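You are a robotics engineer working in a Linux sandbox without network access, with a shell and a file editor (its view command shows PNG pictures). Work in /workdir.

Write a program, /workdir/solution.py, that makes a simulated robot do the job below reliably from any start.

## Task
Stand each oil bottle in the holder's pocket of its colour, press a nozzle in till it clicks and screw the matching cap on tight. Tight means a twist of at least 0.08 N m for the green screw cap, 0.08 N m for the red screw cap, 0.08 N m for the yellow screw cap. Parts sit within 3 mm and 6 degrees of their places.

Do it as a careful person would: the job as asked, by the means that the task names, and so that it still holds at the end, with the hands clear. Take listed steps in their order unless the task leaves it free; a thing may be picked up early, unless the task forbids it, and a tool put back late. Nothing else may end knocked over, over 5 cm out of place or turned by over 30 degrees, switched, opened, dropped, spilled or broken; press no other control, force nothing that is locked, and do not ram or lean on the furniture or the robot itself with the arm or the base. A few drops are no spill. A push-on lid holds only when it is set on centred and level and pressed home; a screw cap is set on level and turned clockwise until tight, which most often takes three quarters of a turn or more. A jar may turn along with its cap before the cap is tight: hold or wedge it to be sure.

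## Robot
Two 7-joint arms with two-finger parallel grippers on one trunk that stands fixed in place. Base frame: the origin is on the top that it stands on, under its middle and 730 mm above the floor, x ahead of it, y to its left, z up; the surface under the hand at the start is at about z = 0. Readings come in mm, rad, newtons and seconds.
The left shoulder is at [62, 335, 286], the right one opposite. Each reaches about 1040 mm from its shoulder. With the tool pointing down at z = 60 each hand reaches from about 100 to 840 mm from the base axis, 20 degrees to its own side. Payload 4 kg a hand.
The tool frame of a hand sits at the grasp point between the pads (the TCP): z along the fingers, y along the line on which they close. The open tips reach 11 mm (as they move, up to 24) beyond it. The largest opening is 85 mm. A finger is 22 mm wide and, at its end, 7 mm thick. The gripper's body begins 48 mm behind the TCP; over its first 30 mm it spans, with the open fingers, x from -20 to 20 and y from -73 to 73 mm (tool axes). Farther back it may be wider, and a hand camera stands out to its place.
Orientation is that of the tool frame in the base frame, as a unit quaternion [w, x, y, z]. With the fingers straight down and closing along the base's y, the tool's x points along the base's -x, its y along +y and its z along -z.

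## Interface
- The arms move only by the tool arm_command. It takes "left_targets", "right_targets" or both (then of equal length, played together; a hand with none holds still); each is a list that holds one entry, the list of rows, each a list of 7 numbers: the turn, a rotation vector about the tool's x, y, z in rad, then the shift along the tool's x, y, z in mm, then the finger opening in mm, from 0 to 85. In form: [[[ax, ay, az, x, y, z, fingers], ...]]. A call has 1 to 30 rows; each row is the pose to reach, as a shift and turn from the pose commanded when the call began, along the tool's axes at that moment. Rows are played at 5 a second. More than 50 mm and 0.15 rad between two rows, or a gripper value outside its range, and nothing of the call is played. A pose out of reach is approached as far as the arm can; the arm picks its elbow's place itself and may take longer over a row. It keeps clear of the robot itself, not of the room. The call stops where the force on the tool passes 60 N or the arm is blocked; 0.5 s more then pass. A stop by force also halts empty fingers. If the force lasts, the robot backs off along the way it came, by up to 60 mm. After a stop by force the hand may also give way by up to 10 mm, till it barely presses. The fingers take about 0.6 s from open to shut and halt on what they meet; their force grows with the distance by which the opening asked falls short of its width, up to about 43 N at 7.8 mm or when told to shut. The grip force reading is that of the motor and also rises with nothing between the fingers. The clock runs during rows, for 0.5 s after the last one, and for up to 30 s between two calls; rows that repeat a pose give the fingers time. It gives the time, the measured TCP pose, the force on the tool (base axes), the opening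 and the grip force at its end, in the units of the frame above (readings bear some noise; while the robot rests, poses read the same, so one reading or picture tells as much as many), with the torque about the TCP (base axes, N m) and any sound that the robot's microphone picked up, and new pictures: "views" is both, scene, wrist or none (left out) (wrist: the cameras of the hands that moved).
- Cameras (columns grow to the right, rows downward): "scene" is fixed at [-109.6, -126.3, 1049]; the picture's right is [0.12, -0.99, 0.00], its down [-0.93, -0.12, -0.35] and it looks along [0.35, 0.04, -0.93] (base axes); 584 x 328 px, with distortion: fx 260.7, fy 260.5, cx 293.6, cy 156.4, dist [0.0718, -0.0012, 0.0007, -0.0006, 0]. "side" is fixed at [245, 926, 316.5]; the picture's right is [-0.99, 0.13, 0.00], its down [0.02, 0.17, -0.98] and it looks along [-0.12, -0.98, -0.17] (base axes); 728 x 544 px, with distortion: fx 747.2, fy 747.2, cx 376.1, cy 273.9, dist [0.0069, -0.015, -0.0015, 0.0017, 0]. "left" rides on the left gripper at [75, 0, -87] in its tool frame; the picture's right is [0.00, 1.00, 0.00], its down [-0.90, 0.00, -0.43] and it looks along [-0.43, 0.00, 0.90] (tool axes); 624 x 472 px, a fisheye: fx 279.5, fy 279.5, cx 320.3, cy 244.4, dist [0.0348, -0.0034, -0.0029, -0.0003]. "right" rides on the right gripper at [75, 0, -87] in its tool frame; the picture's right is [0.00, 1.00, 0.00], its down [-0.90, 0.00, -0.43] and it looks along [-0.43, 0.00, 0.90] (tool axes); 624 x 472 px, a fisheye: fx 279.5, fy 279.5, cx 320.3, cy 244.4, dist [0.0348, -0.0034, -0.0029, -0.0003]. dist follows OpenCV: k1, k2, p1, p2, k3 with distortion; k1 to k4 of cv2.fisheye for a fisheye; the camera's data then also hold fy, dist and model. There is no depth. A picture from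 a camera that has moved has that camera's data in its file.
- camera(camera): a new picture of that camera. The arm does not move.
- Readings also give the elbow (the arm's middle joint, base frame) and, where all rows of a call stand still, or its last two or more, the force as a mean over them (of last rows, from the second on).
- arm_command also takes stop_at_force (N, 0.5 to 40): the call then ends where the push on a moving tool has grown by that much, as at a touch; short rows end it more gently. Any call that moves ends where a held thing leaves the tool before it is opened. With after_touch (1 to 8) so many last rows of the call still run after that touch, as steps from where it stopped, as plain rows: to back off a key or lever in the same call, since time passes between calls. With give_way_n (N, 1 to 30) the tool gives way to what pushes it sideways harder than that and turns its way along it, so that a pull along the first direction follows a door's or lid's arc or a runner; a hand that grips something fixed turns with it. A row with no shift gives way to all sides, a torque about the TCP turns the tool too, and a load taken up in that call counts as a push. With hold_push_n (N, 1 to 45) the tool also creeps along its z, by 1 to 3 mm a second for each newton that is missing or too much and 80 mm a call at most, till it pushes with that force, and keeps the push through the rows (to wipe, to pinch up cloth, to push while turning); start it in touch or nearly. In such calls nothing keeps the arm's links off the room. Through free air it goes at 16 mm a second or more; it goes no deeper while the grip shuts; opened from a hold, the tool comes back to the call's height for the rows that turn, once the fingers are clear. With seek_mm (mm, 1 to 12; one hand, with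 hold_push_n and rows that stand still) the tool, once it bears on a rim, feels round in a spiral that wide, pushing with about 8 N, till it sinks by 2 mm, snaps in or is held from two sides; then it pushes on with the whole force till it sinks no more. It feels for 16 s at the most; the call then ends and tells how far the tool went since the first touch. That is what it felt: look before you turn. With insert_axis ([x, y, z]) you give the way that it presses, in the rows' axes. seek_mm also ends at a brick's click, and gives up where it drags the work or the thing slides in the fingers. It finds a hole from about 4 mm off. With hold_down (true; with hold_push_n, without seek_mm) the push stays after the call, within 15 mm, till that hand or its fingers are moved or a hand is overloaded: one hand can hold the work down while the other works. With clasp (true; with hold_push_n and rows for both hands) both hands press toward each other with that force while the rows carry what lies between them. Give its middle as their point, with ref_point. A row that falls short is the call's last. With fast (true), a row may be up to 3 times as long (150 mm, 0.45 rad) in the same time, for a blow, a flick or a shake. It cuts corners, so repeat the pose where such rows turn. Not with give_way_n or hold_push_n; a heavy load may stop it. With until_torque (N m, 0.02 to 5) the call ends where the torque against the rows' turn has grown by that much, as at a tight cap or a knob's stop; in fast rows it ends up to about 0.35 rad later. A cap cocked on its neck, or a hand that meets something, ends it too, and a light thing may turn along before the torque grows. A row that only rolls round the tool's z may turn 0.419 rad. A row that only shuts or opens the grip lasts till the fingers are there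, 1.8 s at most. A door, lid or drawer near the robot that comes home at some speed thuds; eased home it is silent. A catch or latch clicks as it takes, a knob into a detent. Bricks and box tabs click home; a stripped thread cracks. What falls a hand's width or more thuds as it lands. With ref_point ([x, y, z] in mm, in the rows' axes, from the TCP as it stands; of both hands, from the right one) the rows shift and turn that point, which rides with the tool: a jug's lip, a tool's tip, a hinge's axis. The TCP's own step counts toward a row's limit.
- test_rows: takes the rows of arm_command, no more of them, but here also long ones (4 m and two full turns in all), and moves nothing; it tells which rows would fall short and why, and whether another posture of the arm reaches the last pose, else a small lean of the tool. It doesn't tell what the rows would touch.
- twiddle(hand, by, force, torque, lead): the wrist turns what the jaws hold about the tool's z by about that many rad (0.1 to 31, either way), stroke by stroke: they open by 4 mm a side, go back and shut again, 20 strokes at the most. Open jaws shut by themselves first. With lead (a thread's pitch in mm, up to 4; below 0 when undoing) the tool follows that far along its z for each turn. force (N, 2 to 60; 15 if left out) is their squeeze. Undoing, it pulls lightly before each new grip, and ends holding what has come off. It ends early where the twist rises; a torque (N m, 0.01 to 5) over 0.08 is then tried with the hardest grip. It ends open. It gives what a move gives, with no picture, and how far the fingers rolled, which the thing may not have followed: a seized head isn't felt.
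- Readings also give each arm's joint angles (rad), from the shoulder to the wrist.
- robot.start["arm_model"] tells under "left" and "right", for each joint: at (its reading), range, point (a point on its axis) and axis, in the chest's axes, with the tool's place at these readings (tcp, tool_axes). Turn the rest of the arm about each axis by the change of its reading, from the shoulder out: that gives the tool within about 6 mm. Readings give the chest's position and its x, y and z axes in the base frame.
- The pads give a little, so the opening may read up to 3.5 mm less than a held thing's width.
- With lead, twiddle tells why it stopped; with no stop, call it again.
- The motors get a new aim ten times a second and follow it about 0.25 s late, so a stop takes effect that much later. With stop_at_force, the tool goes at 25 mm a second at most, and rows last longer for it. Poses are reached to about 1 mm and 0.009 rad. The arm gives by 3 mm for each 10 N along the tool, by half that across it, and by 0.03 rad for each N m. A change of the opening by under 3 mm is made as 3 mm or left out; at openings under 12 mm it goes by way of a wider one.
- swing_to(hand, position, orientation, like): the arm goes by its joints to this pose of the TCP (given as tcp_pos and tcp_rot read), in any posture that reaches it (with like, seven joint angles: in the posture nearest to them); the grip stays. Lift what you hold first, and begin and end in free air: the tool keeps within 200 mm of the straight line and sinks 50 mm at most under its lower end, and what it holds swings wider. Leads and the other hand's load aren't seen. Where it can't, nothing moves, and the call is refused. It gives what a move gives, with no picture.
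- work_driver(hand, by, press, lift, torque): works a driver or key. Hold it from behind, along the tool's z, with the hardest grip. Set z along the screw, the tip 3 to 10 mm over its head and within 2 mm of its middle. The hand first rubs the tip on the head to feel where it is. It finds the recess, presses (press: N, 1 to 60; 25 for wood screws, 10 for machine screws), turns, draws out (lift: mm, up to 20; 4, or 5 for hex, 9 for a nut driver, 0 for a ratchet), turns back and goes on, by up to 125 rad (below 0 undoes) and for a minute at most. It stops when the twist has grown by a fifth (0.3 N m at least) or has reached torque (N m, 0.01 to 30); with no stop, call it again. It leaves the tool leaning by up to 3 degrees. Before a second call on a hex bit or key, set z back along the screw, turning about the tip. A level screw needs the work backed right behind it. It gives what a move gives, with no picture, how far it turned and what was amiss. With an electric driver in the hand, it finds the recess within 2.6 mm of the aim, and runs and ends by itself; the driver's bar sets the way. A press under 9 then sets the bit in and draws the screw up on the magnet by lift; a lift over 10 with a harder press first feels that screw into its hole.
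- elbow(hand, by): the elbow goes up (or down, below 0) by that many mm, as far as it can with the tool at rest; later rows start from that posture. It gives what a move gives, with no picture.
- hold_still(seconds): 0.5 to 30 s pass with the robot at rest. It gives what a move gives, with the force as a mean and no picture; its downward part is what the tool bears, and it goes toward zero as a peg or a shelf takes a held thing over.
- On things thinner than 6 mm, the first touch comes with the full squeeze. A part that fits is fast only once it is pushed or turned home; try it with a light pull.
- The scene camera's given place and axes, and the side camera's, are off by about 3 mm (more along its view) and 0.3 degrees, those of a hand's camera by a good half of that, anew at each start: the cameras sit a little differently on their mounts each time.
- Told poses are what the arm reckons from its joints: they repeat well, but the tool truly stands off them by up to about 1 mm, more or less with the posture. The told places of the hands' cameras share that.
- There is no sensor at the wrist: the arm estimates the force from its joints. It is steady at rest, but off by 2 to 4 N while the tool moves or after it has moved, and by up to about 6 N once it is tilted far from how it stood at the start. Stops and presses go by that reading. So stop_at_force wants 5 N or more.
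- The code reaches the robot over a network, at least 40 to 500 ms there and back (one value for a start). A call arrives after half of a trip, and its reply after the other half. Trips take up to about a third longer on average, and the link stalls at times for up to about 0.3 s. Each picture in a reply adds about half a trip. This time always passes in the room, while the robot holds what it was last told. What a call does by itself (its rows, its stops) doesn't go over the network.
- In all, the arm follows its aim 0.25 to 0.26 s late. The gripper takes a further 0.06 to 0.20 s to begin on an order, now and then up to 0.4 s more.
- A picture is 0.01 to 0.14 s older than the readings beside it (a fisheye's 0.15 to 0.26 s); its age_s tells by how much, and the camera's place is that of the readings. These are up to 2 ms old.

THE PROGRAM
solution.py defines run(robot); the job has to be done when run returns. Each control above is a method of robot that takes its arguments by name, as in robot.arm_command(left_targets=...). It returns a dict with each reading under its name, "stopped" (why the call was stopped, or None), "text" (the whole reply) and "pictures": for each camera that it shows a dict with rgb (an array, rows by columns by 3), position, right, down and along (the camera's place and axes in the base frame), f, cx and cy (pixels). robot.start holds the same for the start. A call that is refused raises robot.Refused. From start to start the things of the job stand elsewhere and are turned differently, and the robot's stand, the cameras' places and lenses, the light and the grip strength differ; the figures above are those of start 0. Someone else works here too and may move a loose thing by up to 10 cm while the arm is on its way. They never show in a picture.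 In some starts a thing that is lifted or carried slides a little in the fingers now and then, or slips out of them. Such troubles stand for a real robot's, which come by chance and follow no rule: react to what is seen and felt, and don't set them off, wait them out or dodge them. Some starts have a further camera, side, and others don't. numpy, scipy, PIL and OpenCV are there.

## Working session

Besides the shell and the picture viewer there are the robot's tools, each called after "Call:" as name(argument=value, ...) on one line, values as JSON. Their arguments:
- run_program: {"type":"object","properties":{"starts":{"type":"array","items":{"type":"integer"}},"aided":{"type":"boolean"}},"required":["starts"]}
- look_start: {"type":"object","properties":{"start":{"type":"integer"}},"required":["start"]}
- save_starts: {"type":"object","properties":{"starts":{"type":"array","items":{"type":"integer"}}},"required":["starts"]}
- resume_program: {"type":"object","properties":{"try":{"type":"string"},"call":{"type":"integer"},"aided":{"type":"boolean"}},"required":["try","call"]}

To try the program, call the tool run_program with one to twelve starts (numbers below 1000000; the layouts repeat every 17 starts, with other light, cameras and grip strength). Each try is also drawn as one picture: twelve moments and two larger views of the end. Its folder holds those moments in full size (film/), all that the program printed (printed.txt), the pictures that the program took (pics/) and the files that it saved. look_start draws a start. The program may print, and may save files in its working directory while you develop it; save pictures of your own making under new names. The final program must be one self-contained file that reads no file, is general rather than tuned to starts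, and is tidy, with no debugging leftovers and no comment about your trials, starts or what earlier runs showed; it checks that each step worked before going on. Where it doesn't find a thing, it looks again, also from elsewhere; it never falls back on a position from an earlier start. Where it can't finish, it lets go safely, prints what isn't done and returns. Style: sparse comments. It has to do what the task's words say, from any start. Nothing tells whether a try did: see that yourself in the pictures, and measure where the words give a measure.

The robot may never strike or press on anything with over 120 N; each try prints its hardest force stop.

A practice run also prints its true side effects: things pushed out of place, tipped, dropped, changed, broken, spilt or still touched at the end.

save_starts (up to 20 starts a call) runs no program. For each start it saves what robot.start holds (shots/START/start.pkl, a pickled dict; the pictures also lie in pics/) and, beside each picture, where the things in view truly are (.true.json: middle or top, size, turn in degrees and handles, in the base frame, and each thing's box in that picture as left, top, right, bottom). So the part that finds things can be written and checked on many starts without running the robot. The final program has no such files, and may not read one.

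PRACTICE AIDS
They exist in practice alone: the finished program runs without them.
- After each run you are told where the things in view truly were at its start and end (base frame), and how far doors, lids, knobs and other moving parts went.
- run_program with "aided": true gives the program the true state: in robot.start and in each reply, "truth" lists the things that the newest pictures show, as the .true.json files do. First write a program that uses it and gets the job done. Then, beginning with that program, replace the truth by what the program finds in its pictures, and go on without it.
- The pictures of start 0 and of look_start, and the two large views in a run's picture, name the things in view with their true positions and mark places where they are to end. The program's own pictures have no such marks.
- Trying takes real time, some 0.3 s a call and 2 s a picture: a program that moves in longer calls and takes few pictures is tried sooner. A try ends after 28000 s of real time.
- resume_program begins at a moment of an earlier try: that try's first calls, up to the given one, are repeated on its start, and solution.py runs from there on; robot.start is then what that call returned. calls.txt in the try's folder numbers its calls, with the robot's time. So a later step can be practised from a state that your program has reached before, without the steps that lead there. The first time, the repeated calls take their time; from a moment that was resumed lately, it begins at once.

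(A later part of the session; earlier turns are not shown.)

View /workdir/v/chk42.png

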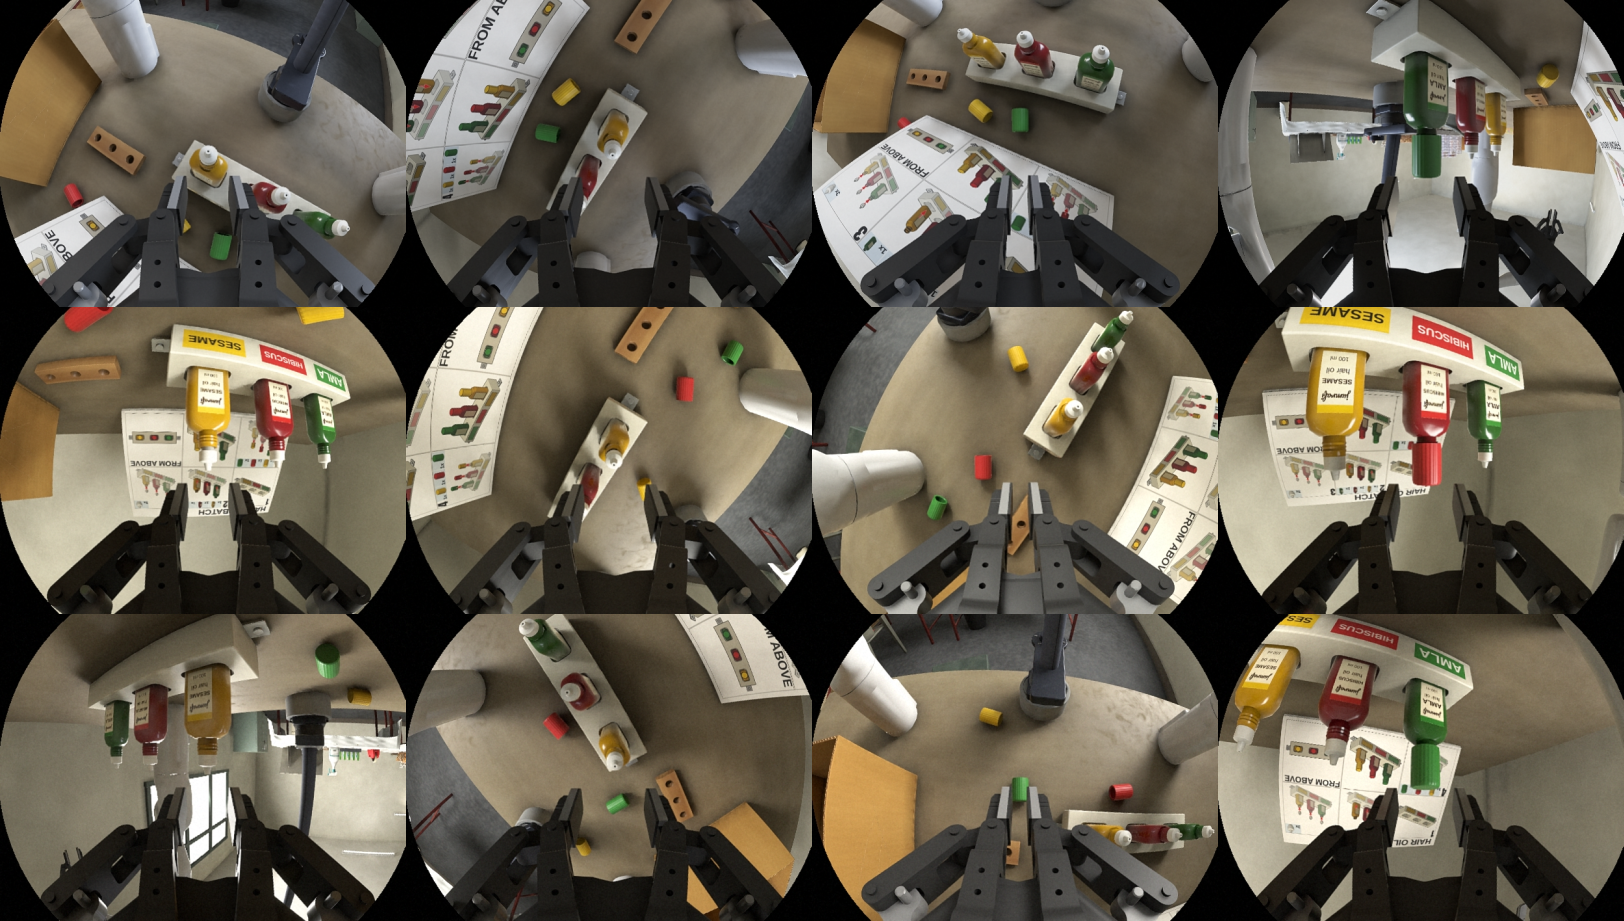

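View /workdir/runs/042_start204/film.png

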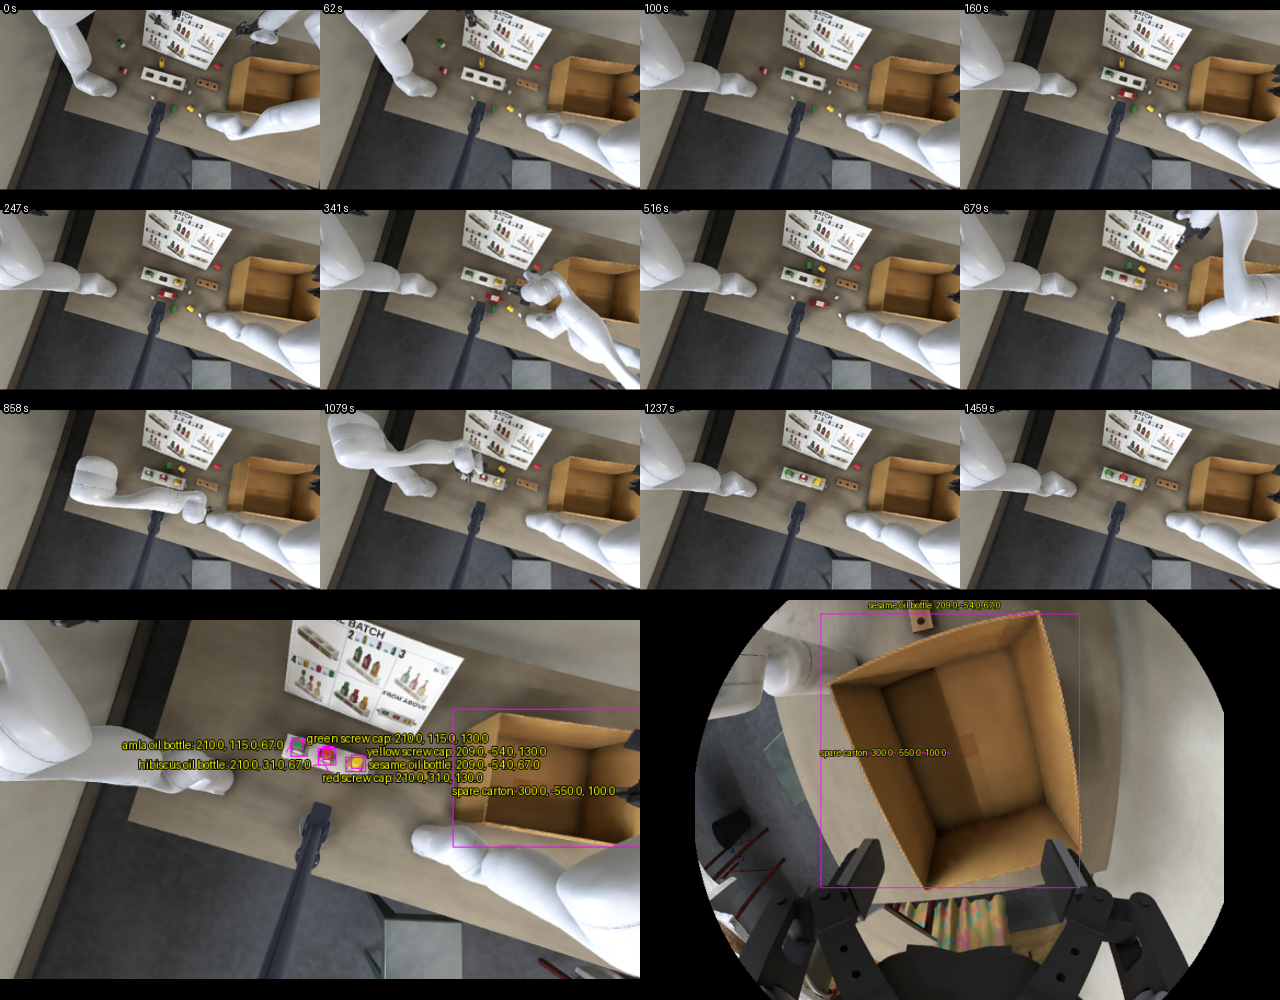

